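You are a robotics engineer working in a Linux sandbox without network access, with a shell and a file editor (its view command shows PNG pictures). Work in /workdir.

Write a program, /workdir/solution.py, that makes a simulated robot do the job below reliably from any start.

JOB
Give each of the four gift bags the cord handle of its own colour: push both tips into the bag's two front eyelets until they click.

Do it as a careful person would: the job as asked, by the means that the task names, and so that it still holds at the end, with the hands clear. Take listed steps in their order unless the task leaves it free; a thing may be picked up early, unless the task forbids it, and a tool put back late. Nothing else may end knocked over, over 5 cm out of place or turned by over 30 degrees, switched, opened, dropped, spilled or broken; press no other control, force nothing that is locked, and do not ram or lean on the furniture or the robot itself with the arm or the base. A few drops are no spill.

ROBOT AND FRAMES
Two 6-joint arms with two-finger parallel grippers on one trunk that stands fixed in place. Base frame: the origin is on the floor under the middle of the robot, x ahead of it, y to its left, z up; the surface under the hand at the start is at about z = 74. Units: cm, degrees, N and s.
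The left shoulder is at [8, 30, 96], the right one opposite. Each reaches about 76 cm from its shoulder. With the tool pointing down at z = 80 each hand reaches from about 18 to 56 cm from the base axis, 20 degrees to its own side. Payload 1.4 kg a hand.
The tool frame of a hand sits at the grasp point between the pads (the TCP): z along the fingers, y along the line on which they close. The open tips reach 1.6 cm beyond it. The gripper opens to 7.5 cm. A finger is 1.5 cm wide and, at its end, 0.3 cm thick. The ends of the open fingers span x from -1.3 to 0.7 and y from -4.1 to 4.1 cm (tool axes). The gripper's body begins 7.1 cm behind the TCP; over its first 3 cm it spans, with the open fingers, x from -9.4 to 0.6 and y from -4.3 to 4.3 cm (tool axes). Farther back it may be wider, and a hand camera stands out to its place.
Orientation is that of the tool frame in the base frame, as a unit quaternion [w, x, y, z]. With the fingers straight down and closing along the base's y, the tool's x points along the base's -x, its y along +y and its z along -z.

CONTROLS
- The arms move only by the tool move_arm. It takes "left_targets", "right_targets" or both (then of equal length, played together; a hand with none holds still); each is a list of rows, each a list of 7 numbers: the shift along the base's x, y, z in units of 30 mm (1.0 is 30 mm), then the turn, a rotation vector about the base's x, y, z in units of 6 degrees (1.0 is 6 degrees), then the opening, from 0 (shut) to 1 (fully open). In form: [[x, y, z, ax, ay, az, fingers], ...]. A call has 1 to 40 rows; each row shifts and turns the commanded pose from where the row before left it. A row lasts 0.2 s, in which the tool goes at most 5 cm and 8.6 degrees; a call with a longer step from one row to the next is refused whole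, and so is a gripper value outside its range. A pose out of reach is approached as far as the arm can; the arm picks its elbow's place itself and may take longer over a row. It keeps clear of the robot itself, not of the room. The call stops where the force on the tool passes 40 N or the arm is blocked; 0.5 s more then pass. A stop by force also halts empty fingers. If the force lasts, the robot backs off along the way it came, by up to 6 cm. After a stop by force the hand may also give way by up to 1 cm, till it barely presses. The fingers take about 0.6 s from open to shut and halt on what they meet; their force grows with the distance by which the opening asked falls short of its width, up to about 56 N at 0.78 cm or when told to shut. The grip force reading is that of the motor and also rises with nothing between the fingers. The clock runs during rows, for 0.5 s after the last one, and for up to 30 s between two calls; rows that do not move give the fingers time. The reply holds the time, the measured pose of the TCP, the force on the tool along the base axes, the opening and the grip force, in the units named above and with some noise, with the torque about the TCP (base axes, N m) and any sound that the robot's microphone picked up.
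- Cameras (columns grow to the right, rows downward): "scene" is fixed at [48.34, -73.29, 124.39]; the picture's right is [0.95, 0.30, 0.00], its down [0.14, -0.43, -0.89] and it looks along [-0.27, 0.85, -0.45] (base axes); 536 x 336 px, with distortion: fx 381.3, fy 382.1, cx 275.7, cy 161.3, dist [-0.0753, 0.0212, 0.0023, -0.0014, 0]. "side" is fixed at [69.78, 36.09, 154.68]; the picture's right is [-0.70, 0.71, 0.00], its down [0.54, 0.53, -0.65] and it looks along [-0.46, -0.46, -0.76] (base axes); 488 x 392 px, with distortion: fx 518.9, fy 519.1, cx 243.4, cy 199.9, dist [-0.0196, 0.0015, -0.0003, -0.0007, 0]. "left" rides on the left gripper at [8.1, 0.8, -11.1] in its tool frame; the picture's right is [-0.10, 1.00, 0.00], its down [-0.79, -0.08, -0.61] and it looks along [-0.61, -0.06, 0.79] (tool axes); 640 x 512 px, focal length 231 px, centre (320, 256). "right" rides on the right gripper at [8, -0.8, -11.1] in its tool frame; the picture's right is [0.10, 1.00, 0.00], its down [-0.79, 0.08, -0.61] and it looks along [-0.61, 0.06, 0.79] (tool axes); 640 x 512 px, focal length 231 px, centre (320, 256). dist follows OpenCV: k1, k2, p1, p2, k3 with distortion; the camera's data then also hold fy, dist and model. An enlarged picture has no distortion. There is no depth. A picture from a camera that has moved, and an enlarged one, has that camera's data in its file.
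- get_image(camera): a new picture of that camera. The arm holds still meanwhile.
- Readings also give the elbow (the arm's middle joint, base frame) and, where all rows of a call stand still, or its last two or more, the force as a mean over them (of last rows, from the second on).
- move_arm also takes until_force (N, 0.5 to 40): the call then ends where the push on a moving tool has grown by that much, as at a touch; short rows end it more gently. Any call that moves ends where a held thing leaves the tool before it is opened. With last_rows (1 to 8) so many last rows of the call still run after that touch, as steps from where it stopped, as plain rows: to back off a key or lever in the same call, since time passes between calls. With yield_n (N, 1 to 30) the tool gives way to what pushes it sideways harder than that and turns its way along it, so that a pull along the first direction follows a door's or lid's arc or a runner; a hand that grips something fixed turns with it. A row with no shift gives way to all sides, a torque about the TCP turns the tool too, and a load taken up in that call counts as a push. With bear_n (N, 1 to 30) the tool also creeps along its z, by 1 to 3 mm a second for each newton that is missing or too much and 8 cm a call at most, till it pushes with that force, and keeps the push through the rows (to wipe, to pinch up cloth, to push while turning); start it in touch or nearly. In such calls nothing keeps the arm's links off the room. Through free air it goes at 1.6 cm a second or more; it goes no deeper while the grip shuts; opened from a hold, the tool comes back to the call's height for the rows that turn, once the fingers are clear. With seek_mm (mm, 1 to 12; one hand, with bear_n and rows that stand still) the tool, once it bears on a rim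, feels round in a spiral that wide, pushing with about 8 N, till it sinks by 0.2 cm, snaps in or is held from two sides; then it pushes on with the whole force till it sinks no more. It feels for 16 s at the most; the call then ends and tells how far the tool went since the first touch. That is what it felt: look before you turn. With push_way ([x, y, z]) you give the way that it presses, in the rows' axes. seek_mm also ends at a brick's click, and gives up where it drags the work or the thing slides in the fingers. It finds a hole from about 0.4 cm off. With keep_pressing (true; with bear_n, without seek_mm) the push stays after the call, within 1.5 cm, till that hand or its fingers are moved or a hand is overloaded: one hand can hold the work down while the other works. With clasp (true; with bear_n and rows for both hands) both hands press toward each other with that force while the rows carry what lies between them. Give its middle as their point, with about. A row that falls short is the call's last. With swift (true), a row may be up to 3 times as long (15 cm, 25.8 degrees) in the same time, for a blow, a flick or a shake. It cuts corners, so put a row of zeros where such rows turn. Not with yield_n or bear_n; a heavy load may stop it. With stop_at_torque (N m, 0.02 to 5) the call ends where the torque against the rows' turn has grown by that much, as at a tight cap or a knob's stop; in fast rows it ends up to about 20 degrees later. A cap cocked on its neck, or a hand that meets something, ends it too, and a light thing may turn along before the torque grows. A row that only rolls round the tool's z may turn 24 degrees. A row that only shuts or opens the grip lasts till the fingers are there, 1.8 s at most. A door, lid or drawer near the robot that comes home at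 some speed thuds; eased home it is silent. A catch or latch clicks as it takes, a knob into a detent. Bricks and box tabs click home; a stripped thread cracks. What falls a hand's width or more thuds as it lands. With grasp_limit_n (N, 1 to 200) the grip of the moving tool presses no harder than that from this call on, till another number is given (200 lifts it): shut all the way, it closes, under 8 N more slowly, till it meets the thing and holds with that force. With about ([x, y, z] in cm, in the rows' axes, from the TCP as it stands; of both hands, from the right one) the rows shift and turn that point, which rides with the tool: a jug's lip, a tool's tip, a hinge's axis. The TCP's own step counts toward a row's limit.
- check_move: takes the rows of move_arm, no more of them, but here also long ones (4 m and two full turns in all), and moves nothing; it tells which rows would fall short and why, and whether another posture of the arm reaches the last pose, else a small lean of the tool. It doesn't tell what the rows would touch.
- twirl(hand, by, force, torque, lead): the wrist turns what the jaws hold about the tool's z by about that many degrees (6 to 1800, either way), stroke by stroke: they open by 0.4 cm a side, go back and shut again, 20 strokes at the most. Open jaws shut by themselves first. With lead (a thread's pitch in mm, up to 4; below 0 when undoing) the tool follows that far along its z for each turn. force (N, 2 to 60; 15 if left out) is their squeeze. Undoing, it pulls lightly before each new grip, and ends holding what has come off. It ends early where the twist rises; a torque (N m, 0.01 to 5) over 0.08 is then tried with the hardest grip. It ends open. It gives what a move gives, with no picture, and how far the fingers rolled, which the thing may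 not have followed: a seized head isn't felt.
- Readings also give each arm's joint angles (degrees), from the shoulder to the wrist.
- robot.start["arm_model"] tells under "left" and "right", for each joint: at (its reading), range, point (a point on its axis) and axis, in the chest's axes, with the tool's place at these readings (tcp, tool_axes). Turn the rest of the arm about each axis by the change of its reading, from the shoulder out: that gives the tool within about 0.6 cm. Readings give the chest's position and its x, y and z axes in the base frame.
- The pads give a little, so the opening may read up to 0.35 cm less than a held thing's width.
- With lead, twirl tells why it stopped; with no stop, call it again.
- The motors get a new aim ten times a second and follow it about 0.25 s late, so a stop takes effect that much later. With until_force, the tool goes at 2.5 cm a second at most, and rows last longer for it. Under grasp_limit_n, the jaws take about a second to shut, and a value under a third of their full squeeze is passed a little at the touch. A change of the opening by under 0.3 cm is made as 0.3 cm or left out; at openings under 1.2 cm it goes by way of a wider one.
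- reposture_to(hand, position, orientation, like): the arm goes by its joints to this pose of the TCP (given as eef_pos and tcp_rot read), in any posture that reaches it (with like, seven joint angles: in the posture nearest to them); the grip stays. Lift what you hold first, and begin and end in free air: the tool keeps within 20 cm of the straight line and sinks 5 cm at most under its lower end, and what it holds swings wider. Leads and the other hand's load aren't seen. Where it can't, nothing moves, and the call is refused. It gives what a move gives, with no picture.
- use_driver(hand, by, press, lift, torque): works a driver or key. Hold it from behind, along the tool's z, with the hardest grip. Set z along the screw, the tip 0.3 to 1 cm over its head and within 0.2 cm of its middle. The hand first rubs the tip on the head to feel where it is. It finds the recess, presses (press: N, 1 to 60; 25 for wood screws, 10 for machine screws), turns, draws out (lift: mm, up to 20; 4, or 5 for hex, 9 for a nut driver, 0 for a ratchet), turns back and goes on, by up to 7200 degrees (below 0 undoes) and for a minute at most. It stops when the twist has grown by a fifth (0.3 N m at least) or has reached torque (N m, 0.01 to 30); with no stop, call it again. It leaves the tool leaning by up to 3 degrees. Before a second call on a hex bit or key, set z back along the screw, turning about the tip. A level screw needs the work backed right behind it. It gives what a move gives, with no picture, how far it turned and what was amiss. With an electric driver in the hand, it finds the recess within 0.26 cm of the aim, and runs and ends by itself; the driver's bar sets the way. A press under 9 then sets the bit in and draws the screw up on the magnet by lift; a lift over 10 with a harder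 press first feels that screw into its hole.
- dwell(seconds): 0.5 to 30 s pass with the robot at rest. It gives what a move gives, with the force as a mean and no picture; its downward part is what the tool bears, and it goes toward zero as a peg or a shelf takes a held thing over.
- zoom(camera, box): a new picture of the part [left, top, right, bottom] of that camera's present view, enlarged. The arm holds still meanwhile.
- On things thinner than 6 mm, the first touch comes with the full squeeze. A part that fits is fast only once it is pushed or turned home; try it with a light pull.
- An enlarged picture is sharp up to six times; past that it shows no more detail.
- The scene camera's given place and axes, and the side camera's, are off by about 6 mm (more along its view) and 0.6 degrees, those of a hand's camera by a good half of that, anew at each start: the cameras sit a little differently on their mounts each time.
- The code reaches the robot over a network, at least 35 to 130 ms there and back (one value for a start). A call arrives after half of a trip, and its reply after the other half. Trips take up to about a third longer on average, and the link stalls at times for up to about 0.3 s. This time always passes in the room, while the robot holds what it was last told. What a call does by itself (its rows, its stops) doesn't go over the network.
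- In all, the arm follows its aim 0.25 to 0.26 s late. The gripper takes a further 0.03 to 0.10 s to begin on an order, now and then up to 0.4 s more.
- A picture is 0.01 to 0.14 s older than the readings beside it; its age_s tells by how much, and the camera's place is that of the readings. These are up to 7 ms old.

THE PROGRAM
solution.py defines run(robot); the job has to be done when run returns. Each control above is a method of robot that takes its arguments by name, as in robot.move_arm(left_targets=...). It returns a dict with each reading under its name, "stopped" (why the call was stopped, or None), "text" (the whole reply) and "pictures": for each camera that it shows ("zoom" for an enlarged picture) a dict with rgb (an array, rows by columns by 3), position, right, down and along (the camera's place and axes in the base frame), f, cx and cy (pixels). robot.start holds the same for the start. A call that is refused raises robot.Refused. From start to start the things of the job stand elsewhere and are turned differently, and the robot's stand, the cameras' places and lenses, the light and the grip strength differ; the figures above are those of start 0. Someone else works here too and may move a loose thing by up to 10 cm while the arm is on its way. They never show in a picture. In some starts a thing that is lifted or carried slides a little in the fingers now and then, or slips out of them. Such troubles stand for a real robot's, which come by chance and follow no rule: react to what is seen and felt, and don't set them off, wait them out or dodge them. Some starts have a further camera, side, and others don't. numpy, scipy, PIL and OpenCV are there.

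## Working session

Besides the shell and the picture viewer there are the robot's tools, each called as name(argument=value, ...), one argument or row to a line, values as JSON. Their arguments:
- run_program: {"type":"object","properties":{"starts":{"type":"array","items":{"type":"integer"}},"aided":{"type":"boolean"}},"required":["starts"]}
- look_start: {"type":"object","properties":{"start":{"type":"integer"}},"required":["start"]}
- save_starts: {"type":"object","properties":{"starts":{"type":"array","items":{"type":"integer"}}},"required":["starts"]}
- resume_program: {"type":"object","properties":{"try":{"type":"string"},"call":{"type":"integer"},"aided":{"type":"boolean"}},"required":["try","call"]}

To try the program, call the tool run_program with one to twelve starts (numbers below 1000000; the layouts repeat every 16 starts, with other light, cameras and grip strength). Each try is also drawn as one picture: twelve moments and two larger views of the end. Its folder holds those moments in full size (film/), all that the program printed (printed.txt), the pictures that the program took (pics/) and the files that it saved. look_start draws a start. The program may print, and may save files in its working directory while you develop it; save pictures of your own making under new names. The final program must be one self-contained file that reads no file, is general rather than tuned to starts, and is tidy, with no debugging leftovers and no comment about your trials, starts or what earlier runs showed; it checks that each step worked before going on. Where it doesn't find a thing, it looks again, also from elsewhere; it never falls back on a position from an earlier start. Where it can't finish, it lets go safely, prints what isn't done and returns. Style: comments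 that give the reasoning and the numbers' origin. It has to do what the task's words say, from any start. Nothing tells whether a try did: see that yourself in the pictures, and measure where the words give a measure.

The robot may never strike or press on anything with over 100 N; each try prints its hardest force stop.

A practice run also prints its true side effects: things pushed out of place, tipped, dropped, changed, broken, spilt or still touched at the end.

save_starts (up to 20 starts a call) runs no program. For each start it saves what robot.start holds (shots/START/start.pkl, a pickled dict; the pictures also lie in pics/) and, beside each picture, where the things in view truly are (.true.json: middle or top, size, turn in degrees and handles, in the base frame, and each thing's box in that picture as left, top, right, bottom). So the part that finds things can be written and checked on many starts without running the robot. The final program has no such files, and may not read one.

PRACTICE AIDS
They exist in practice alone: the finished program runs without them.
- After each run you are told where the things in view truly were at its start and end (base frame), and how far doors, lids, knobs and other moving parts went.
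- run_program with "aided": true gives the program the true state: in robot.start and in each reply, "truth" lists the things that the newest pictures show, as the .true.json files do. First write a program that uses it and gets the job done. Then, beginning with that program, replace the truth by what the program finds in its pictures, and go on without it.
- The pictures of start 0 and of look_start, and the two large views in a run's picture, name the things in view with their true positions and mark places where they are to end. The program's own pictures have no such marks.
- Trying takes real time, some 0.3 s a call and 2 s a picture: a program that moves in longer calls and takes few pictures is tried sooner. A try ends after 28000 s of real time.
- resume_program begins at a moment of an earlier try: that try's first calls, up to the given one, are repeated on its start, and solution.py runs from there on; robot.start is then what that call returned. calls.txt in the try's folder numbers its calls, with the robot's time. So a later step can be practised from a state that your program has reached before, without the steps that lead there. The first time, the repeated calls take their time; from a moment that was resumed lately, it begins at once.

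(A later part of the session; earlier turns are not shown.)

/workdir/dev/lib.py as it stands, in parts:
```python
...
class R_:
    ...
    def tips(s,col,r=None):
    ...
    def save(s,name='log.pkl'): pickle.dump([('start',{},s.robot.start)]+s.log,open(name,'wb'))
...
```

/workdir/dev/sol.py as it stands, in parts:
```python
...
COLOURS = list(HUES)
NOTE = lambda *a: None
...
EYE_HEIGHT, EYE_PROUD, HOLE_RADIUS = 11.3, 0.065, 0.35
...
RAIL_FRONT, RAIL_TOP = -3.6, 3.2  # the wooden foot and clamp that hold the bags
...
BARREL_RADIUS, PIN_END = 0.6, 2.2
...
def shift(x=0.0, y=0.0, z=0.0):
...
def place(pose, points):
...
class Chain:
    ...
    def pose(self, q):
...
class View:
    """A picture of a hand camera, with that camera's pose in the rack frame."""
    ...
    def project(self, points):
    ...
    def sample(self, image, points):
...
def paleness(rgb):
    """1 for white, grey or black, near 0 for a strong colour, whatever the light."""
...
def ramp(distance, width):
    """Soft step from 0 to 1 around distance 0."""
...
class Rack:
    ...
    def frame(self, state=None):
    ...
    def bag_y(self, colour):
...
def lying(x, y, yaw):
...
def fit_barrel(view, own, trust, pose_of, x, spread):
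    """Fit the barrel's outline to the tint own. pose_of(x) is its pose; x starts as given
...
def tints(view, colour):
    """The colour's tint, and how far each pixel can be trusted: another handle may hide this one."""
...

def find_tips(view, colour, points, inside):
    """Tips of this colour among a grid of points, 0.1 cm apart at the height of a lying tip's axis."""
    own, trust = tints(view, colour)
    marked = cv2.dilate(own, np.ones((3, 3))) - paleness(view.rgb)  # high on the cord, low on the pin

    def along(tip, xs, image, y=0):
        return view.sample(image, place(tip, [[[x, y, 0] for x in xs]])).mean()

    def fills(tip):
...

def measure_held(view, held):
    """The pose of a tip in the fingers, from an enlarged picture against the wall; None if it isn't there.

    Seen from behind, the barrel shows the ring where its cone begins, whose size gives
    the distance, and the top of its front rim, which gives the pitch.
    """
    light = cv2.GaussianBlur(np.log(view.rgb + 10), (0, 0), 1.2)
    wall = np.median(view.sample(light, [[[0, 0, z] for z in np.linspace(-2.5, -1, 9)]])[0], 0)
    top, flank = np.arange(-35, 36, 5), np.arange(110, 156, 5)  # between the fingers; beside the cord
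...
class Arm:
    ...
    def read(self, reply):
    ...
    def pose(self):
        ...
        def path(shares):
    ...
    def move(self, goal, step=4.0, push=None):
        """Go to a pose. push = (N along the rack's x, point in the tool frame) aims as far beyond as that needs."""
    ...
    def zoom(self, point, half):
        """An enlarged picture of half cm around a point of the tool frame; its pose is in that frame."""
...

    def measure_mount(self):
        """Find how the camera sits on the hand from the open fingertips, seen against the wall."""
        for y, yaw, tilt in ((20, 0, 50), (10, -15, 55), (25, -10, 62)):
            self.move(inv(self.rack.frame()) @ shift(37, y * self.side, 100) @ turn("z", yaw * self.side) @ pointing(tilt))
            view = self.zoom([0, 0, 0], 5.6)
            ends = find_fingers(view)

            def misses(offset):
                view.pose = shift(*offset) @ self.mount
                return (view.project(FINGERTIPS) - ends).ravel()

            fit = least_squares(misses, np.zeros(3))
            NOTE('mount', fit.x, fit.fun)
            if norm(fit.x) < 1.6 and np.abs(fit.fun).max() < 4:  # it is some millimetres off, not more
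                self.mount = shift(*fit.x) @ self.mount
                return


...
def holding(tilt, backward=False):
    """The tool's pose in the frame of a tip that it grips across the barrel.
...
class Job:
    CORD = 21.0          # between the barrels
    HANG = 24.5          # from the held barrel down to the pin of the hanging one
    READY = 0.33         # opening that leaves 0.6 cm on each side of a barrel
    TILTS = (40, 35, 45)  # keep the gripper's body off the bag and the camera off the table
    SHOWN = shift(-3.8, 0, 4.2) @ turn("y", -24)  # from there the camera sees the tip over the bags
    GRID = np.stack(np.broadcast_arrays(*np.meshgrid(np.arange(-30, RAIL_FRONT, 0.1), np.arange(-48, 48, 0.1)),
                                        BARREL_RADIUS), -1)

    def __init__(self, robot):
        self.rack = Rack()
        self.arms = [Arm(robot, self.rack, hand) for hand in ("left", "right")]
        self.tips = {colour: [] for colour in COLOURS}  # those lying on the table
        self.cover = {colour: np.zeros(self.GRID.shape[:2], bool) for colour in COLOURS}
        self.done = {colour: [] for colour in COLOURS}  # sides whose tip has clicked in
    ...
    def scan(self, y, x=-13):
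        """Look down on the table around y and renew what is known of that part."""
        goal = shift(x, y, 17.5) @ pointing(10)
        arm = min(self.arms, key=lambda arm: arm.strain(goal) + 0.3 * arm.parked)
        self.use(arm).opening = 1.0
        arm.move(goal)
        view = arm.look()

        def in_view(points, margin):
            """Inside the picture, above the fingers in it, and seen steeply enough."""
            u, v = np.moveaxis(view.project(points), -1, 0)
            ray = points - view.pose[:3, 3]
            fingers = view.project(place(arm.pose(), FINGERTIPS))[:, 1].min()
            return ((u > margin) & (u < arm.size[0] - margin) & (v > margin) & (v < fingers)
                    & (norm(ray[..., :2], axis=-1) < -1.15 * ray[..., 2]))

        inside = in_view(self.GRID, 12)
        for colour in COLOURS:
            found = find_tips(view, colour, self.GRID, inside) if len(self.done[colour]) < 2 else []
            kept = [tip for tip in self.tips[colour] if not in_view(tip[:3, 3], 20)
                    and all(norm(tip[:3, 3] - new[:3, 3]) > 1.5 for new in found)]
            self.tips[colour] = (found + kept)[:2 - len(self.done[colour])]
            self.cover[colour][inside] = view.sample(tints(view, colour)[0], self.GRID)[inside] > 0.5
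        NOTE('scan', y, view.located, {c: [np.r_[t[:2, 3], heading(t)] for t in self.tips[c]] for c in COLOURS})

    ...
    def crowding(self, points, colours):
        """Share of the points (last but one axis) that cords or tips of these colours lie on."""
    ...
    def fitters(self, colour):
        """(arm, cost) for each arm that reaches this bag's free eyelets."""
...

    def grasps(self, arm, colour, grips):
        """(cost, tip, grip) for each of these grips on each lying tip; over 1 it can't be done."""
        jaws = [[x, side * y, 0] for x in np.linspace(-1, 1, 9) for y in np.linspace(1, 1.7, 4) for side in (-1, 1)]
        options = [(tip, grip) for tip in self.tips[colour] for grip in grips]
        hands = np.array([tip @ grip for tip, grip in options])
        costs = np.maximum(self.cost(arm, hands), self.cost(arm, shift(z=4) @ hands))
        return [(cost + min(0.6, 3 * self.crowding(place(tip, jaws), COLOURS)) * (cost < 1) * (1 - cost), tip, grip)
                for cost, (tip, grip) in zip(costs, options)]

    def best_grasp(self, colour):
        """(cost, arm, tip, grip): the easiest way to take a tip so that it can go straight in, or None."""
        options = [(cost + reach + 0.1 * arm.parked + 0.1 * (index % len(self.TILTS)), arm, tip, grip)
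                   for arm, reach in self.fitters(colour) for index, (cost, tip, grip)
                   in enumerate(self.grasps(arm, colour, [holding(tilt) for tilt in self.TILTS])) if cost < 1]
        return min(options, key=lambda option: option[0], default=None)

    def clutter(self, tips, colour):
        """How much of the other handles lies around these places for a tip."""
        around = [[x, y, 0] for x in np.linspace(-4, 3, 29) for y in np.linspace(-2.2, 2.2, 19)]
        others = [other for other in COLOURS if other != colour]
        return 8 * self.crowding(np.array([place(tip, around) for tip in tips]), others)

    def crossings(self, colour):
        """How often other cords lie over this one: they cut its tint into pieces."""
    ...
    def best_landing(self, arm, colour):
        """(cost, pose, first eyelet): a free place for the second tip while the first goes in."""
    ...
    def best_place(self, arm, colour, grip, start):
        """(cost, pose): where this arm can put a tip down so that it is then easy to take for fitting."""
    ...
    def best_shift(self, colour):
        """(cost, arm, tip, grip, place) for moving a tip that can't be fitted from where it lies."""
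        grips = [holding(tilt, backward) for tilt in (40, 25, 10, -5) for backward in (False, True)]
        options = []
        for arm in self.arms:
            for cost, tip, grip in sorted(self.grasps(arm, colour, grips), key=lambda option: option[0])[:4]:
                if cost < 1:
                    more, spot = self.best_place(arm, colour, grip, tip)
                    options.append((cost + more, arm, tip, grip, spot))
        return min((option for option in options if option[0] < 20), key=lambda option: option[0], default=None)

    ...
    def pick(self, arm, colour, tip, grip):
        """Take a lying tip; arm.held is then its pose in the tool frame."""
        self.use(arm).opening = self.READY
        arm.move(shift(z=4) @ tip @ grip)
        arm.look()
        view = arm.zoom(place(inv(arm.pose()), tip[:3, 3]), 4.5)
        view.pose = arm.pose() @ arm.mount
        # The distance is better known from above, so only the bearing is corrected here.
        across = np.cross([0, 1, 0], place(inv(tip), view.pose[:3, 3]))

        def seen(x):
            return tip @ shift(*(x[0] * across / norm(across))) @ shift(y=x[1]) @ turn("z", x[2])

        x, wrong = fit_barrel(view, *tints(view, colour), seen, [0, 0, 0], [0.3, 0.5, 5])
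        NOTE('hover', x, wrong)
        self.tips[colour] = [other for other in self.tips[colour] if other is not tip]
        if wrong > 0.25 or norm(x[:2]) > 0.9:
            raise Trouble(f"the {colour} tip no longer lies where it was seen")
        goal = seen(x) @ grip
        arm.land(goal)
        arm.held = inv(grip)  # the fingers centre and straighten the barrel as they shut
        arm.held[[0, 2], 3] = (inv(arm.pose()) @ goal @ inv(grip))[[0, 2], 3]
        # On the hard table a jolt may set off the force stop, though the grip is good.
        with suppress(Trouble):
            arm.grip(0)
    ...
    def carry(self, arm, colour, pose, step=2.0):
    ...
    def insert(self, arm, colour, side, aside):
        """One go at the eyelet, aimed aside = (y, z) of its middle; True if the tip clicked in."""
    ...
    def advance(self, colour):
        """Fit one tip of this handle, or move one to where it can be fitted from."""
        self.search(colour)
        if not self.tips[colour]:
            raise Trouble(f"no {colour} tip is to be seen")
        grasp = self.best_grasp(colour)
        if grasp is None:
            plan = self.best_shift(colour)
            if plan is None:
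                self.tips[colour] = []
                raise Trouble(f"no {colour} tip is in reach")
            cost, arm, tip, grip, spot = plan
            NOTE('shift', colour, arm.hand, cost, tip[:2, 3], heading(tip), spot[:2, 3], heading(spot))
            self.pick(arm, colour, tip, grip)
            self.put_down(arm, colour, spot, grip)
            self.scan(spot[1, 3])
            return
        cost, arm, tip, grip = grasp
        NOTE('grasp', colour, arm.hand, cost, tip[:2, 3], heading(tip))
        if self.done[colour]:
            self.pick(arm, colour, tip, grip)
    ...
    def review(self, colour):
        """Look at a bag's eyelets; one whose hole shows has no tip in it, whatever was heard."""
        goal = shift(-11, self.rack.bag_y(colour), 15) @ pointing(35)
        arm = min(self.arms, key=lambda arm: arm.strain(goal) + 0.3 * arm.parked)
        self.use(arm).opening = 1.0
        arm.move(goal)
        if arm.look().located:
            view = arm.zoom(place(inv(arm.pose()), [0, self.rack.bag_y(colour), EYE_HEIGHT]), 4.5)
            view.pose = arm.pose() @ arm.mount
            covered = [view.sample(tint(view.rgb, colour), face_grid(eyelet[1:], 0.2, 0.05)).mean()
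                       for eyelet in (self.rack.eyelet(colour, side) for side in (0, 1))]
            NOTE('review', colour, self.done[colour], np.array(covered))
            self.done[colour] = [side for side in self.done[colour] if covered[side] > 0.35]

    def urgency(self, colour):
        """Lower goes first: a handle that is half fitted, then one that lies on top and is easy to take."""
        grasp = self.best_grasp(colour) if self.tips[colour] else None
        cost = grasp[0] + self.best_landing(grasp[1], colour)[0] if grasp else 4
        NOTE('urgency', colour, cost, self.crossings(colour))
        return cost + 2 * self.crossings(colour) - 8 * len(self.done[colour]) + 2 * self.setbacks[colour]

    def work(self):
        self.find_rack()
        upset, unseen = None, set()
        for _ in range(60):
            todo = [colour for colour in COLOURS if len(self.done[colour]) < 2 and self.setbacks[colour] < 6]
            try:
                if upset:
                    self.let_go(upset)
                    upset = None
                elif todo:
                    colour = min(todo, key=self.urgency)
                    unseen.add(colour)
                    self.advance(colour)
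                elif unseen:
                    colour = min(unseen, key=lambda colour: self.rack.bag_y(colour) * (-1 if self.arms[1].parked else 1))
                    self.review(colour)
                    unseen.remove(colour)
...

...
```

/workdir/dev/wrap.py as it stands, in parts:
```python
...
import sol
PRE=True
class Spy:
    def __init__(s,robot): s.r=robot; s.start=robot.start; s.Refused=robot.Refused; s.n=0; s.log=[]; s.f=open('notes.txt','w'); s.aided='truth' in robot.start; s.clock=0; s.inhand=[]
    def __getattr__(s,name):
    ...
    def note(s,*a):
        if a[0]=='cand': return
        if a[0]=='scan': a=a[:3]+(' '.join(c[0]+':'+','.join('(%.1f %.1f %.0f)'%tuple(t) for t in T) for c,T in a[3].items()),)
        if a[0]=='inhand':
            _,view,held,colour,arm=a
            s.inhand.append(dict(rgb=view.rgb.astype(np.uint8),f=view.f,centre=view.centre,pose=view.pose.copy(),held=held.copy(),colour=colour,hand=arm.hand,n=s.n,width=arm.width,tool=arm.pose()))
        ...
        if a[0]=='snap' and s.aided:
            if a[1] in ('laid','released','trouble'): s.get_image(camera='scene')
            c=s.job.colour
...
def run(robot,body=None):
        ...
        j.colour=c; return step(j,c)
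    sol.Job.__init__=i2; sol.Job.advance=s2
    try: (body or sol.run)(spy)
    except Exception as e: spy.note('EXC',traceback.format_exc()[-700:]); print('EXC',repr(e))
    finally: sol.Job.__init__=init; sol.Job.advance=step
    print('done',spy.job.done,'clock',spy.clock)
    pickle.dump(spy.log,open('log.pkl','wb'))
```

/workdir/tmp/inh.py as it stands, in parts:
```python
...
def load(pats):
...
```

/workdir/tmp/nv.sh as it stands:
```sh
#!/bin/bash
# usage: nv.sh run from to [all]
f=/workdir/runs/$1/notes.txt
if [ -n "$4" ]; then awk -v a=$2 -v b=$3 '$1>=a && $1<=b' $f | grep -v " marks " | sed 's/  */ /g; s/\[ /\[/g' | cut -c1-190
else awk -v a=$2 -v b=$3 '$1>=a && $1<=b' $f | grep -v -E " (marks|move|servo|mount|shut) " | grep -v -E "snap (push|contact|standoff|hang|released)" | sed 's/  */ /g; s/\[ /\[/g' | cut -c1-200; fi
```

View /workdir/tmp/m.png

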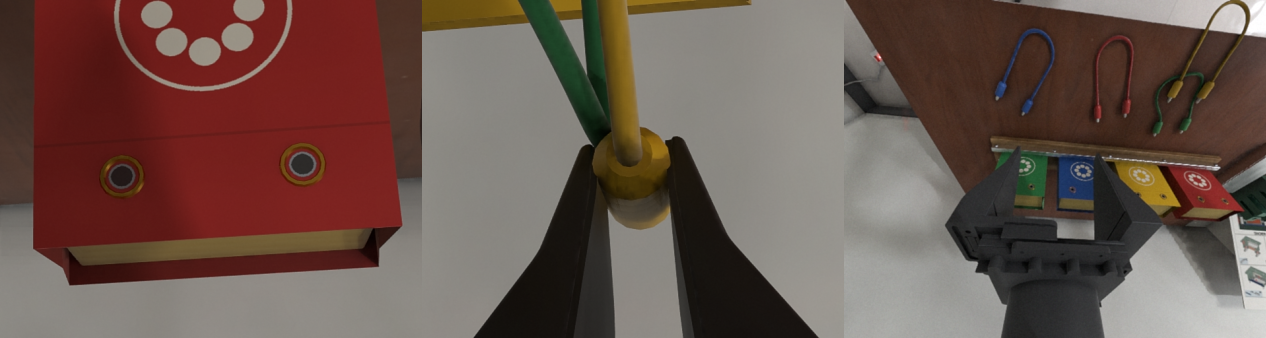

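```bash
cd /workdir && python3 -c "
from PIL import Image
import glob
ims=[]
for r,box in (('022_start27',0),('021_start13',0),('020_start9',0),('019_start4',0)):
    for h in ('left','right'):
        fs=[f for f in sorted(glob.glob(f'runs/{r}/pics/*_{h}.png')) if 0<int(f.split('/')[-1][:3])<=22]
        ims.append(Image.open(fs[-1]).convert('RGB').crop((80,0,560,230)))
W=Image.new('RGB',(1280,307*4))
for i,m in enumerate(ims): W.paste(m.resize((640,307),Image.LANCZOS),(i%2*640,i//2*307))
W.save('tmp/m.png')"; for r in 021_start13 020_start9 021_start11; do grep -E "urgency" runs/$r/notes.txt | head -4 | cut -d' ' -f3- | tr '\n' ';'; echo; done
```

```text
red 0.1 0;yellow 0.58 0;green 0.0 0;blue 0.0 0;
red 0.1 1;yellow 0.1 0;green 0.0 0;blue 0.0 0;
red 0.1 0;yellow 0.29 1;green 0.11 1;blue 0.0 0;
```

View /workdir/tmp/m.png

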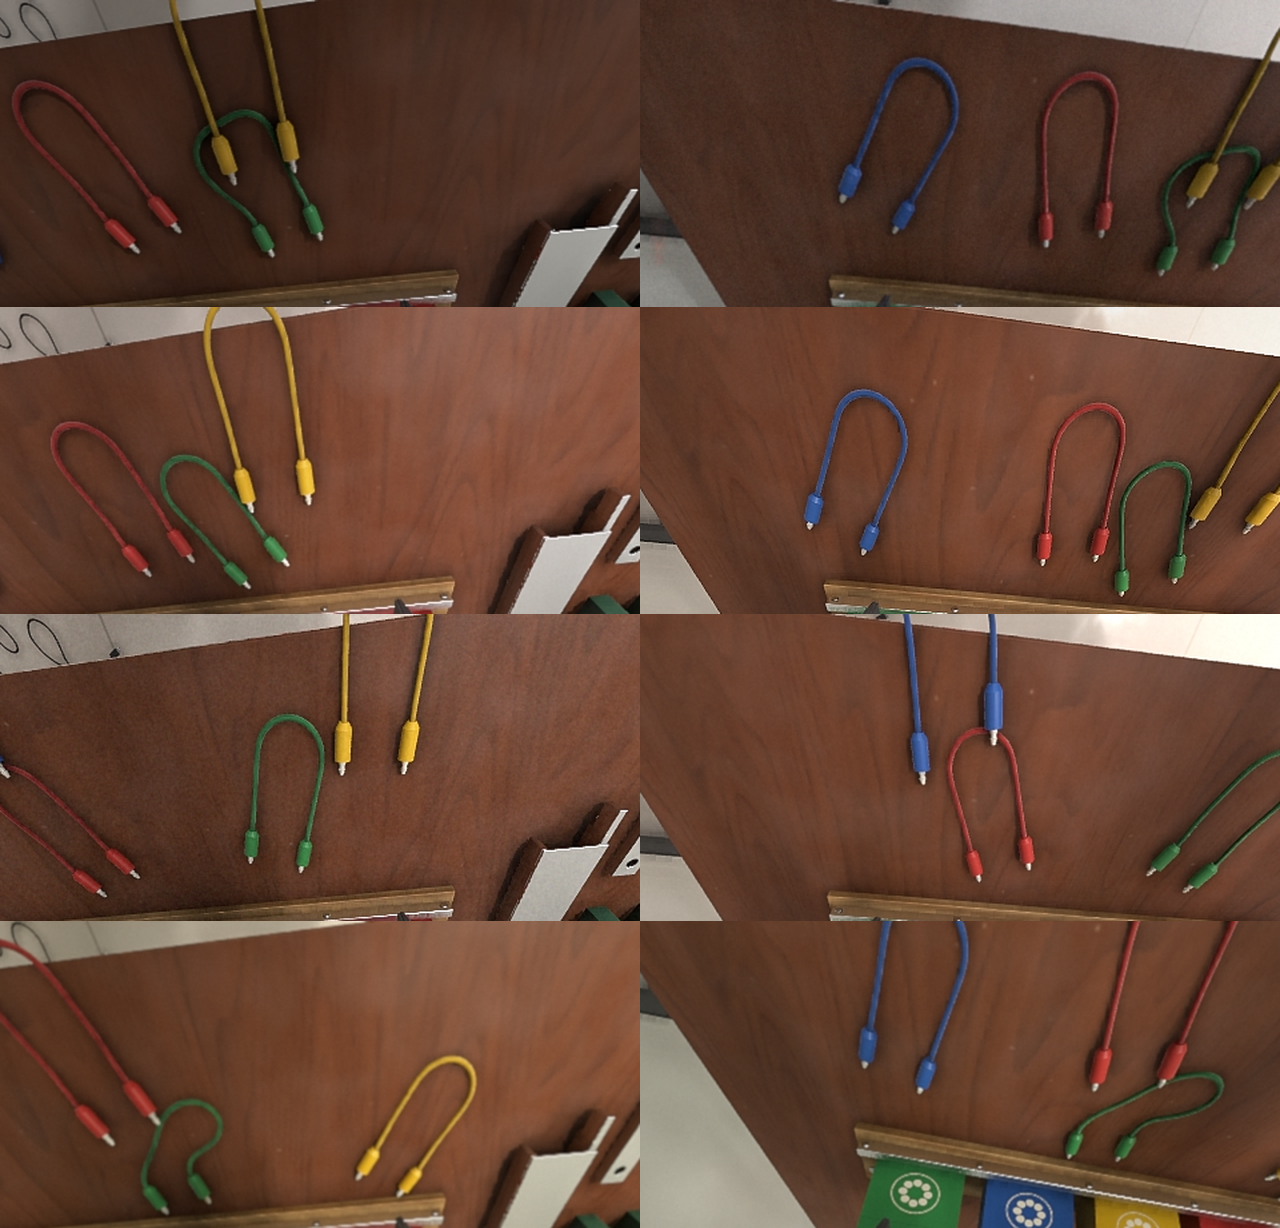

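```bash
cd /workdir && python3 -c "
from PIL import Image
fs=['331_left','333_left','352_left','354_left']
W=Image.new('RGB',(1280,800))
for i,f in enumerate(fs): W.paste(Image.open(f'runs/022_start27/pics/{f}.png').convert('RGB').crop((160,30,480,230)).resize((640,400),Image.LANCZOS),(i%2*640,i//2*400))
W.save('tmp/m.png')"; tmp/nv.sh 022_start27 297 312 all | cut -c1-110 | grep -v " move .* 1\.9\| move .* 2\.[09]"
```

```text
297 scan 14 True r: y:(-8.7 -0.2 -121) g: b:
297 shift yellow left 0.33 [-8.68 -0.19] -121.31 [-12. 7.46] 0.0
298 move left [-8.84 -0.45 5.48] [-0.03 -0.07 -0.21 0.07 0.12 0.08] [0.06 0.41 -0.29 0.03 -0.04 0.15] [1. 1. -
300 hover [-0.31 -0.01 8.85] 0.11
304 land [-0.1 0.2 -0.46 0.76 0.66 -0.01] [-0.4 0.6 4.5]
306 shut 1.06
307 move left [-8.97 -0.51 6.29] [0.09 -0.2 0.32 -0.28 -0.15 -0.26] [0.08 -0.13 -0.57 0.38 -0.08 -0.18] [1. -1
311 move left [-11.69 7.46 6.48] [0.77 0.32 0.08 -0.33 -1.56 1.26] [-0.82 -0.61 0.5 -1.44 0.41 0.48] [-1. -1. 
312 move left [-13. 7.46 17.5 ] [-0.46 0.15 -0.55 0.53 1.29 -0.15] [0.06 0.44 0.62 0.31 -0.24 -0.05] [1. -1. 1
```

View /workdir/tmp/m.png

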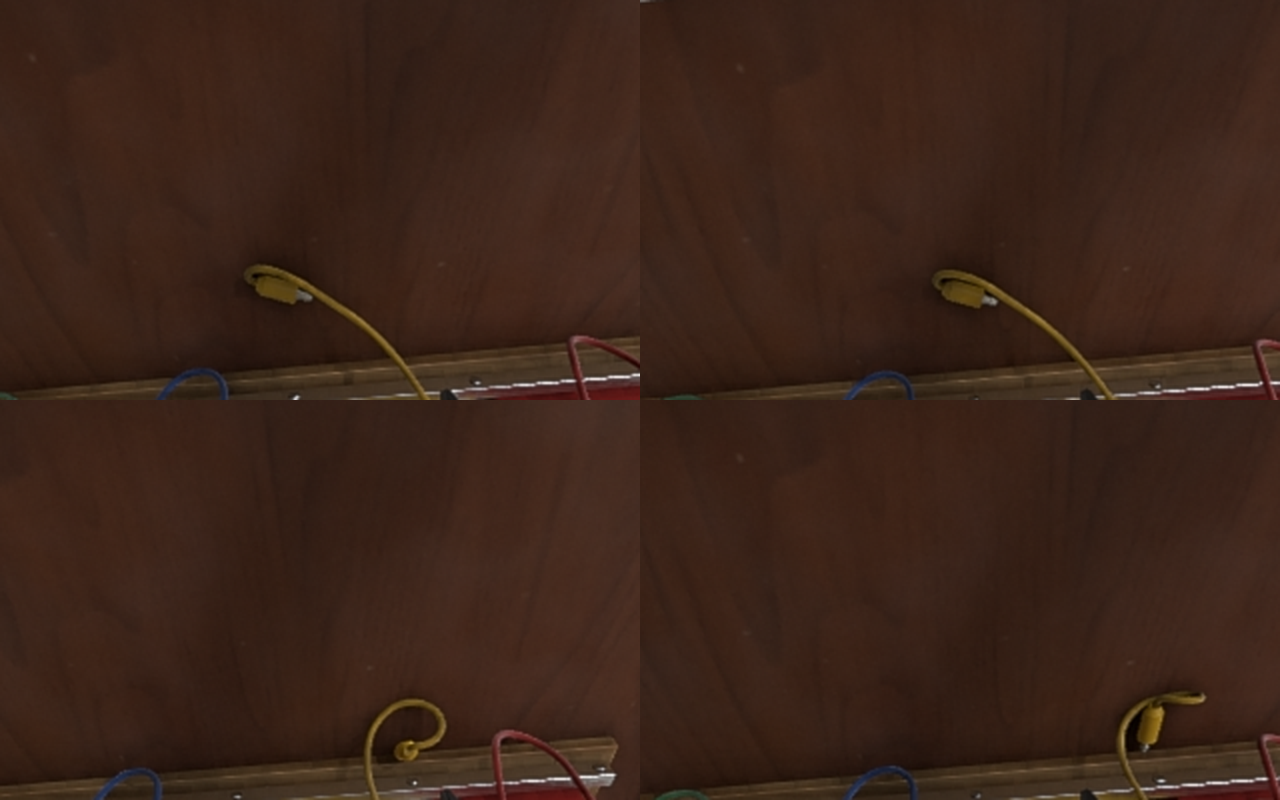

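```bash
cd /workdir && python3 -c "
from PIL import Image
fs=['357_left','492_left','494_left','500_left']
W=Image.new('RGB',(1280,600))
for i,f in enumerate(fs): W.paste(Image.open(f'runs/022_start27/pics/{f}.png').convert('RGB').crop((160,100,480,250)).resize((640,300),Image.LANCZOS),(i%2*640,i//2*300))
W.save('tmp/m.png')"
```

```text
(no output)
```

View /workdir/tmp/m.png

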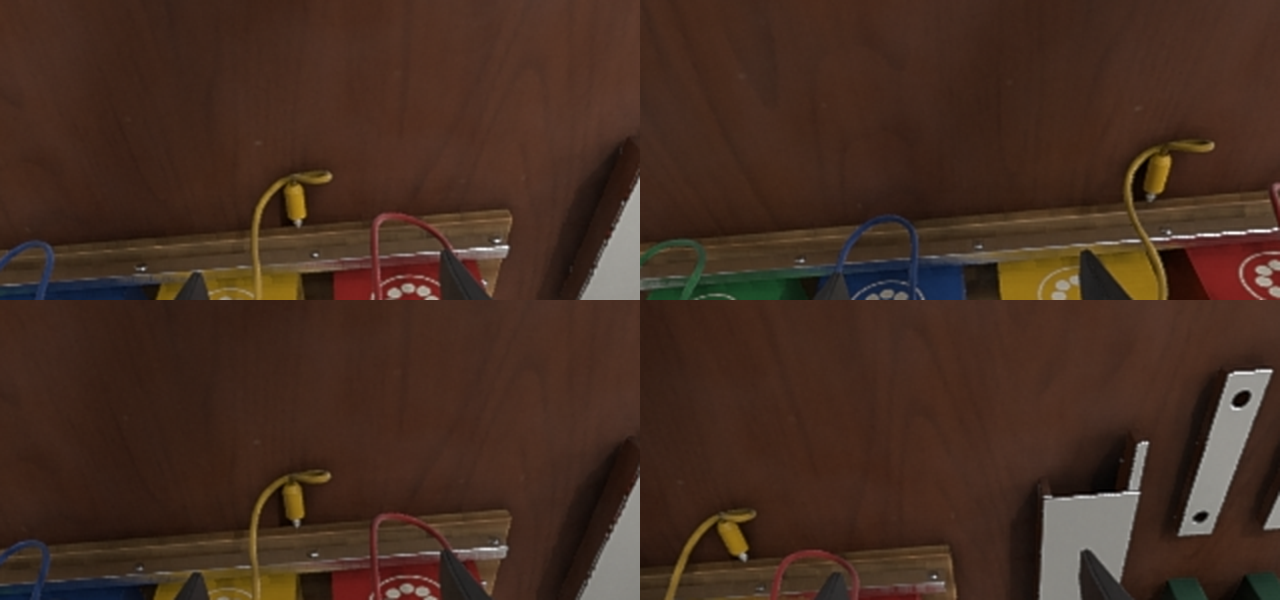

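```bash
cd /workdir && python3 - <<'EOF'
s=open('/workdir/dev/sol.py').read()
def rep(a,b):
    global s
    assert s.count(a)==1,(s.count(a),a)
    s=s.replace(a,b)
a=s.index("def find_tips(view")
b=s.index("def measure_held")
s=s[:a]+'''def find_lumps(own):
    """Cells of a map of a tint (0.1 cm each) that may hold a barrel, the likeliest first.

    A disc as wide as the barrel is filled by it, and by well under two thirds by a cord.
    """
    disc = cv2.getStructuringElement(cv2.MORPH_ELLIPSE, (13, 13)).astype(np.float32)
    filled, lumps = cv2.filter2D(own, -1, disc / disc.sum()), []
    while filled.max() > 0.6 and len(lumps) < 6:
        lumps.append(np.unravel_index(filled.argmax(), filled.shape))
        cv2.circle(filled, lumps[-1][::-1], 18, 0, -1)
    return lumps


def find_tip(view, colour, near):
    """The pose of a tip that lies near this point in an enlarged picture, told by its white pin; or None."""
    own, trust = tints(view, colour)
    dimmest = view.rgb.min(2)
    white = ramp(paleness(view.rgb) - 0.74, 0.05) * ramp(dimmest - 1.5 * np.median(dimmest), 8)
    offsets = np.linspace(-1.2, 1.2, 17)
    guesses = np.stack(np.meshgrid(near[0] + offsets, near[1] + offsets, np.arange(0, 360, 10)), -1).reshape(-1, 3)

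    def mean(image, guesses, xs, ys):
        """For each guess (x, y, yaw), the image's mean on a grid in the tip's frame."""
        spots = (guesses @ [1, 1j, 0])[:, None] + np.outer(np.exp(1j * np.radians(guesses[:, 2])), np.add.outer(xs, 1j * ys))
        return view.sample(image, np.stack([spots.real, spots.imag, 0 * spots.real + BARREL_RADIUS], -1)).mean(1)

    def pin(guesses):
        xs = np.linspace(1.6, 1.95, 4)
        return mean(white, guesses, xs, np.array([-0.08, 0.08])) - mean(white, guesses, xs, np.array([-0.8, 0.8]))

    xs = np.linspace(-0.75, 1.1, 7)
    score = 2 * mean(own, guesses, xs, np.array([-0.5, 0, 0.5])) - mean(own, guesses, xs, np.array([-0.95, 0.95]))
    x, wrong = fit_barrel(view, own, trust, lambda x: lying(*x), guesses[np.argmax(score + pin(guesses))], [0.5, 0.5, 15])
    NOTE('cand', colour, x, float(wrong), float(pin(x[None])[0]))
    return lying(*x) if wrong < 0.3 and pin(x[None]) > 0.3 else None


'''+s[b:]
rep('''            found = find_tips(view, colour, self.GRID, inside) if len(self.done[colour]) < 2 else []
''','''            own, found = view.sample(tints(view, colour)[0], self.GRID) * inside, []
            for lump in find_lumps(own):
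                if len(found) + len(self.done[colour]) < 2 and all(norm(t[:3, 3] - self.GRID[lump]) > 1.3 for t in found):
                    tip = find_tip(arm.close_up(self.GRID[lump], 4), colour, self.GRID[lump])
                    if tip is not None and all(norm(t[:3, 3] - tip[:3, 3]) > 1 for t in found):
                        found.append(tip)
''')
rep('''view.sample(tints(view, colour)[0], self.GRID)[inside] > 0.5''','''own[inside] > 0.5''')
rep('''    def measure_mount(self):''','''    def close_up(self, point, half):
        """The same for a point of the rack frame, with its pose in that frame."""
        view = self.zoom(place(inv(self.pose()), point), half)
        view.pose = self.pose() @ self.mount
        return view

    def measure_mount(self):''')
rep('''        view = arm.zoom(place(inv(arm.pose()), tip[:3, 3]), 4.5)
        view.pose = arm.pose() @ arm.mount
''','''        view = arm.close_up(tip[:3, 3], 4.5)
''')
rep('''            view = arm.zoom(place(inv(arm.pose()), [0, self.rack.bag_y(colour), EYE_HEIGHT]), 4.5)
            view.pose = arm.pose() @ arm.mount
''','''            view = arm.close_up([0, self.rack.bag_y(colour), EYE_HEIGHT], 4.5)
''')
rep("covered[side] > 0.35","covered[side] > 0.8")
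rep("if wrong > 0.25 or norm(x[:2]) > 0.9","if wrong > 0.3 or norm(x[:2]) > 0.9")
a=s.index("    def grasps(self")
b=s.index("    def clutter(")
s=s[:a]+'''    def grasps(self, arm, colour, grips):
        """(cost, tip, grip) for each of these grips that the arm can take on a lying tip; earlier grips are better."""
        jaws = np.array([[x, side * y, 0] for x in np.linspace(-1.4, 1.2, 14) for y in np.linspace(0.7, 1.7, 6)
                         for side in (-1, 1)])
        options = []
        for tip in self.tips[colour]:
            # Another handle's cord that is caught in the fingers would be carried along.
            caught = min(3, 40 * self.crowding(place(tip, jaws), set(COLOURS) - {colour}))
            caught += 2 * self.crowding(place(tip, jaws[np.abs(jaws[:, 1]) > 1]), [colour])
            hands = tip @ np.array(grips)
            costs = np.maximum(self.cost(arm, hands), self.cost(arm, shift(z=4) @ hands))
            options += [(costs[i] + caught + 0.1 * i, tip, grips[i]) for i in np.flatnonzero(costs < 1)]
        return options

    def best_grasp(self, colour):
        """(cost, arm, tip, grip): the easiest way to take a tip so that it can go straight in, or None."""
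        options = [(cost + reach + 0.1 * arm.parked, arm, tip, grip) for arm, reach in self.fitters(colour)
                   for cost, tip, grip in self.grasps(arm, colour, [holding(tilt) for tilt in self.TILTS])]
        return min(options, key=lambda option: option[0], default=None)

'''+s[b:]
rep('''        others = [other for other in COLOURS if other != colour]
        return 8 * self.crowding(np.array([place(tip, around) for tip in tips]), others)''',
'''        return 8 * self.crowding(np.array([place(tip, around) for tip in tips]), set(COLOURS) - {colour})''')
rep('''                if cost < 1:
                    more, spot = self.best_place(arm, colour, grip, tip)
                    options.append((cost + more, arm, tip, grip, spot))
''','''                more, spot = self.best_place(arm, colour, grip, tip)
                options.append((cost + more, arm, tip, grip, spot))
''')
a=s.index("        grasp = self.best_grasp(colour) if self.tips[colour] else None\n        cost = grasp[0] +")
b=s.index("    def work(")
s=s[:a]+'''        grasp = self.best_grasp(colour)
        cost = grasp[0] if grasp else 1.5 if self.tips[colour] else 4
        if grasp and not self.done[colour]:
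            cost += self.best_landing(grasp[1], colour)[0]
        NOTE('urgency', colour, cost, self.crossings(colour))
        return cost + self.crossings(colour) - 2 * len(self.done[colour]) + self.setbacks[colour]

'''+s[b:]
rep("np.arange(-30, RAIL_FRONT, 0.1)","np.arange(-30, RAIL_FRONT + 0.9, 0.1)")
open('/workdir/dev/sol.py','w').write(s)
w=open('/workdir/dev/wrap.py').read()
w=w.replace("PRE=True","PRE=False\nDROP=0.0\ntry: exec(open('/workdir/dev/opts.py').read())\nexcept FileNotFoundError: pass")
w=w.replace("        if a[0]=='cand': return\n","")
w=w.replace("    sol.Job.__init__=i2; sol.Job.advance=s2\n","""    carry=sol.Job.carry; rng=np.random.default_rng(int(abs(robot.start['left_eef_pos'][0])*100)); dropped=set()
    def c2(j,arm,colour,pose,step=2.0):
        key=(colour,len(j.done[colour]))
        if DROP and key not in dropped and pose[2,3]>5 and rng.random()<(DROP*2 if key[1] else DROP):
            dropped.add(key); goal=pose@np.linalg.inv(arm.held); u=rng.uniform(0.3,1)
            goal[:3,3]=arm.pose()[:3,3]*(1-u)+goal[:3,3]*u
            try: arm.move(goal,step)
            except sol.Trouble: pass
            arm.grip(0.3); arm.grip(0); spy.note('snap','DROP',colour,arm.pose()[:3,3])
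        return carry(j,arm,colour,pose,step)
    sol.Job.carry=c2
    sol.Job.__init__=i2; sol.Job.advance=s2
""").replace("finally: sol.Job.__init__=init;","finally: sol.Job.carry=carry; sol.Job.__init__=init;")
w=w.replace("('laid','released','trouble')","('laid','released','trouble','DROP')")
open('/workdir/dev/wrap.py','w').write(w)
EOF
echo "DROP=0.15" > dev/opts.py; python3 -c "
import sys; sys.path.insert(0,'dev'); import wrap,sol,numpy as np
o=np.zeros((50,50),np.float32); o[10:30,10:24]=1; print(sol.find_lumps(o))"; python3 - <<'EOF'
# rail geometry check from a rectified side of truth
import json,glob
t=json.load(open(glob.glob('/workdir/shots/0/pics/*scene.true.json')[0] if glob.glob('/workdir/shots/0/pics/*scene.true.json') else glob.glob('/workdir/shots/0/**/*.true.json',recursive=True)[0]))
t=t['things'] if isinstance(t,dict) else t
for a in t:
    if 'handle' not in a['name']: print(a['name'],a.get('centre'),a.get('size'))
EOF
```

```text
[(np.int64(16), np.int64(16))]
bridge [39.5, 34.2, 74.6] [2.2, 10.4, 1.2]
bridge [39.5, 39.8, 74.6] [2.2, 10.4, 1.2]
feed plate [47.5, 26.5, 75.3] [20.8, 5.6, 2.7]
bearing block [37.3, 46.8, 75.3] [3.0, 2.4, 2.5]
```

```bash
cd /workdir && python3 - <<'EOF'
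s=open('/workdir/dev/sol.py').read()
s=s.replace("        inside = in_view(self.GRID, 12)\n","        inside = in_view(self.GRID, 12)\n        NOTE('view', 'scan', view)\n")
s=s.replace("    NOTE('cand', colour, x,","    NOTE('view', 'cand', view, colour, near)\n    NOTE('cand', colour, x,")
open('/workdir/dev/sol.py','w').write(s)
w=open('/workdir/dev/wrap.py').read()
w=w.replace("        if a[0]=='inhand':\n","""        if a[0]=='view':
            v=a[2]; s.views.append(dict(kind=a[1],rgb=v.rgb.astype(np.uint8),f=v.f,centre=v.centre,pose=v.pose.copy(),n=s.n,extra=a[3:])); return
        if a[0]=='inhand':
""").replace("s.inhand=[]","s.inhand=[]; s.views=[]").replace("    pickle.dump(spy.log,","    if VIEWS: pickle.dump(spy.views,open('views.pkl','wb'))\n    pickle.dump(spy.log,").replace("PRE=False\n","PRE=False\nVIEWS=False\n")
open('/workdir/dev/wrap.py','w').write(w)
EOF
echo "DROP=0.15; VIEWS=True" > dev/opts.py; df -h /workdir | tail -1; du -sh runs
```

```text
/dev/vda        252G  3.5G   78G   5% /
1.9G	runs
```

run_program(
  starts=[27,18],
  aided=true,
)

```text
start 27: the program ran to its end; ended at 674 s after 459 calls; force stops 0; side effects: none; picture: runs/023_start27/film.png
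truly, at the start (base frame, cm): red cord handle middle [35.3, -3.8, 74.3]; red handle tip middle [40.7, 0.5, 74.6], turned -72.0 degrees; red handle tip middle [42.2, -4.2, 74.6], turned -72.0 degrees; yellow cord handle middle [30.6, 9.1, 74.0]; yellow handle tip middle [36.7, 12.1, 74.6], turned -86.0 degrees; yellow handle tip middle [37.1, 7.1, 74.6], turned -86.0 degrees; blue cord handle middle [35.6, -16.5, 74.3]; blue handle tip middle [42.5, -17.5, 74.6], turned -119.0 degrees; blue handle tip middle [40.0, -21.9, 74.6], turned -119.0 degrees; green cord handle middle [37.8, 8.5, 74.3]; green handle tip middle [42.9, 13.3, 74.6], turned -76.0 degrees; green handle tip middle [44.1, 8.5, 74.6], turned -76.0 degrees; feed plate middle [52.5, 36.5, 75.3], turned 0.0 degrees; bridge middle [44.5, 44.2, 74.6], turned -90.0 degrees
truly, at the end (base frame, cm): red cord handle middle [48.1, 19.5, 81.2]; red handle tip middle [51.3, 22.4, 85.3], turned 91.0 degrees; red handle tip middle [51.3, 17.4, 85.3], turned -90.0 degrees; yellow cord handle middle [48.0, 11.1, 78.0]; yellow handle tip middle [51.3, 9.8, 85.3], turned -90.0 degrees; yellow handle tip middle [48.6, 4.7, 74.6], turned 155.0 degrees; blue cord handle middle [48.2, -5.9, 81.2]; blue handle tip middle [51.3, -2.8, 85.3], turned -98.0 degrees; blue handle tip middle [51.3, -7.8, 85.3], turned 90.0 degrees; green cord handle middle [48.0, -17.8, 81.3]; green handle tip middle [51.3, -20.4, 85.3], turned 90.0 degrees; green handle tip middle [51.3, -15.4, 85.3], turned -90.0 degrees; bridge middle [44.5, 44.2, 74.6], turned -90.0 degrees; bridge middle [44.5, 49.8, 74.6], turned -90.0 degrees; feed plate middle [52.5, 36.5, 75.3], turned 0.0 degrees; bearing block middle [42.3, 56.8, 75.3], turned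 -90.0 degrees
the left hand doesn't hold the red tip; looking again
the left hand doesn't hold the blue tip; looking again
the right hand doesn't hold the green tip; looking again
the left hand doesn't hold the yellow tip; looking again
no yellow tip is in reach; looking again
no yellow tip is in reach; looking again
the left hand doesn't hold the blue tip; looking again
no yellow tip is in reach; looking again
no yellow tip is in reach; looking again
no yellow tip is in reach; looking again
done {'red': [0, 1], 'yellow': [1], 'green': [1, 0], 'blue': [0, 1]} clock 674.2

start 18: the program ran to its end; ended at 551 s after 372 calls; force stops 1, the hardest at 40 N; side effects: none; picture: runs/023_start18/film.png
truly, at the start (base frame, cm): red cord handle middle [34.7, -4.2, 74.3]; red handle tip middle [41.3, -2.2, 74.6], turned -94.0 degrees; red handle tip middle [40.9, -7.2, 74.6], turned -94.0 degrees; yellow cord handle middle [30.5, 21.8, 74.3]; yellow handle tip middle [37.3, 22.9, 74.6], turned -102.0 degrees; yellow handle tip middle [36.3, 18.0, 74.6], turned -102.0 degrees; blue cord handle middle [33.2, -25.7, 74.3]; blue handle tip middle [37.1, -20.0, 74.6], turned -55.0 degrees; blue handle tip middle [39.9, -24.1, 74.6], turned -55.0 degrees; green cord handle middle [33.9, 7.5, 74.3]; green handle tip middle [40.8, 6.6, 74.6], turned -119.0 degrees; green handle tip middle [38.4, 2.3, 74.6], turned -119.0 degrees; feed plate middle [47.5, 36.5, 75.3], turned 0.0 degrees; bridge middle [39.5, 44.2, 74.6], turned -90.0 degrees; bridge middle [39.5, 49.8, 74.6], turned -90.0 degrees
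truly, at the end (base frame, cm): red cord handle middle [42.9, 20.0, 81.3]; red handle tip middle [46.3, 17.4, 85.3], turned 90.0 degrees; red handle tip middle [46.3, 22.4, 85.3], turned -90.0 degrees; yellow cord handle middle [42.9, 7.5, 81.2]; yellow handle tip middle [46.2, 4.8, 85.3], turned 90.0 degrees; yellow handle tip middle [46.3, 9.8, 85.3], turned -89.0 degrees; blue cord handle middle [43.3, -4.6, 81.2]; blue handle tip middle [46.3, -7.8, 85.3], turned -92.0 degrees; blue handle tip middle [46.3, -2.8, 85.3], turned 82.0 degrees; green cord handle middle [42.9, -18.2, 81.2]; green handle tip middle [46.3, -15.4, 85.3], turned 90.0 degrees; green handle tip middle [46.2, -20.4, 85.3], turned -90.0 degrees; bridge middle [39.5, 44.2, 74.6], turned -90.0 degrees; bridge middle [39.5, 49.8, 74.6], turned -90.0 degrees; feed plate middle [47.5, 36.5, 75.3], turned 0.0 degrees; bearing block middle [37.3, 56.8, 75.3], turned -90.0 degrees
the right hand doesn't hold the blue tip; looking again
the left hand doesn't hold the red tip; looking again
done {'red': [1, 0], 'yellow': [1, 0], 'green': [0, 1], 'blue': [1, 0]} clock 550.6
```

```bash
cd /workdir && grep -h -E "DROP|shift|>> \[.stopped.*limit" runs/023_*/notes.txt | sed 's/  */ /g; s/\[ /\[/g' | cut -c1-130; grep -h " cand " runs/023_*/notes.txt | awk '{printf "%s:%s/%s ", substr($3,1,1),$(NF-1),$NF}'; python3 - <<'EOF'
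import sys,pickle,numpy as np,cv2
sys.path.insert(0,'/workdir/dev'); import sol
from PIL import Image
V=pickle.load(open('/workdir/runs/023_start27/views.pkl','rb'))
def mk(d):
    v=sol.View(dict(rgb=d['rgb'],f=d['f'],cx=d['centre'][0]+.5,cy=d['centre'][1]+.5),d['pose']); return v
C=[d for d in V if d['kind']=='cand' and d['extra'][0]=='yellow']
out=[]
for d in C[-3:]:
    v=mk(d); im=np.clip(d['rgb']*1.6,0,255).astype(np.uint8); y0=d['extra'][1][1]
    for x,z,c in ((-3.6,0,(0,255,0)),(-2.5,0,(0,255,255)),(-2,0,(255,0,255))):
        p=v.project(np.array([[x,y0-6,z],[x,y0+6,z]])).round().astype(int); cv2.line(im,tuple(p[0]),tuple(p[1]),c,1)
    out.append(cv2.resize(im,(426,341))); print(d['pose'][:3,3],d['extra'])
Image.fromarray(np.hstack(out)).save('/workdir/tmp/m.png')
EOF
```

```text
121 snap DROP blue [-5.98 -3.85 13.87] | [-3.5 -7.7 1. ] 15 110 | [-8.5 -11.4 0.6] 190 90
319 >> ['stopped in row 2 (left hand): the force on the tool passed its limit at 40 N (the readings are from after the stop); the 
324 snap DROP red [-9.56 15.1 6.65] | [-8.1 14.5 0.6] 155 90 | [-0.7 21.4 11.3] 0 90
46 snap DROP red [-9.48 -5.66 19.26] | [-11.3 -0.4 0.6] 18 90 | [-7.8 -5.8 0.6] -3 90
150 snap DROP blue [-6.17 -8.55 13.79] | [-3.4 -9.5 0.6] -64 90 | [-9. -2.8 0.6] 180 90
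222 snap DROP green [-10.26 -23.29 5.81] | [-7.9 -22.5 0.6] 191 90 | [-0.7 -16.4 11.3] 0 90
314 snap DROP yellow [-5.98 3.75 13.66] | [-0.7 8.8 11.3] 0 90 | [-3.3 3.7 0.6] 245 90
390 snap DROP blue [-6.8 0.28 4.22] | [-6.4 -1.4 0.6] -84 90 | [-0.7 -8.8 11.3] 180 90
r:0.01/0.94 r:0.0/0.86 y:0.03/0.95 y:0.03/0.92 g:0.01/0.75 g:0.01/0.75 r:0.0/0.88 r:0.0/0.84 g:0.01/0.99 g:0.0/0.98 b:0.02/1.0 b:0.0/1.0 r:0.0/0.93 r:0.0/0.95 g:0.01/1.0 b:0.01/0.96 b:0.02/1.0 r:0.0/0.77 r:0.01/0.9 y:0.08/0.97 y:0.09/0.94 b:0.02/1.0 b:0.07/0.71 r:0.03/1.0 r:0.0/0.75 y:0.0/0.98 b:0.01/1.0 b:0.08/0.6 r:0.0/0.96 r:0.01/0.69 b:0.01/1.0 r:0.0/0.95 r:0.0/0.88 r:0.01/1.0 r:0.0/1.0 y:0.01/0.99 y:0.01/1.0 g:0.01/1.0 g:0.01/1.0 r:0.0/0.99 r:0.0/0.92 y:0.02/0.94 y:0.02/0.99 g:0.01/0.85 g:0.01/0.77 b:0.01/1.0 b:0.01/1.0 r:0.0/0.99 r:0.01/0.76 y:0.03/0.95 y:0.0/0.98 g:0.01/0.84 g:0.01/0.73 b:0.02/0.77 b:0.01/0.75 r:0.0/0.97 y:0.01/1.0 y:0.01/1.0 g:0.01/1.0 g:0.01/1.0 y:0.01/0.99 y:0.03/0.96 g:0.01/0.9 g:0.01/0.81 b:0.04/1.0 b:0.0/1.0 y:0.02/0.98 y:0.01/0.99 g:0.01/0.89 g:0.01/0.75 b:0.04/1.0 b:0.0/1.0 g:0.01/1.0 b:0.01/1.0 b:0.0/1.0 g:0.01/0.99 b:0.01/1.0 b:0.01/1.0 y:0.0/0.99 b:0.08/1.0 b:0.01/1.0 y:0.18/0.87 b:0.01/1.0 b:0.08/1.0 y:0.18/0.97 b:0.08/1.0 b:0.01/1.0 y:0.19/0.92 b:0.08/1.0 b:0.01/1.0 y:0.17/0.54 b:0.01/1.0 y:0.19/0.94 b:0.02/1.0 y:0.15/0.48 y:0.15/0.35 y:0.16/0.53 [-22.52276009  -3.10074219  26.55656055] ('yellow', array([-2.8,  4.5,  0.6]))
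[-22.68735473  -2.96340073  26.57262081] ('yellow', array([-2.8,  4.5,  0.6]))
[-22.7162397   -2.92049753  26.74639864] ('yellow', array([-2.8,  4.5,  0.6]))
```

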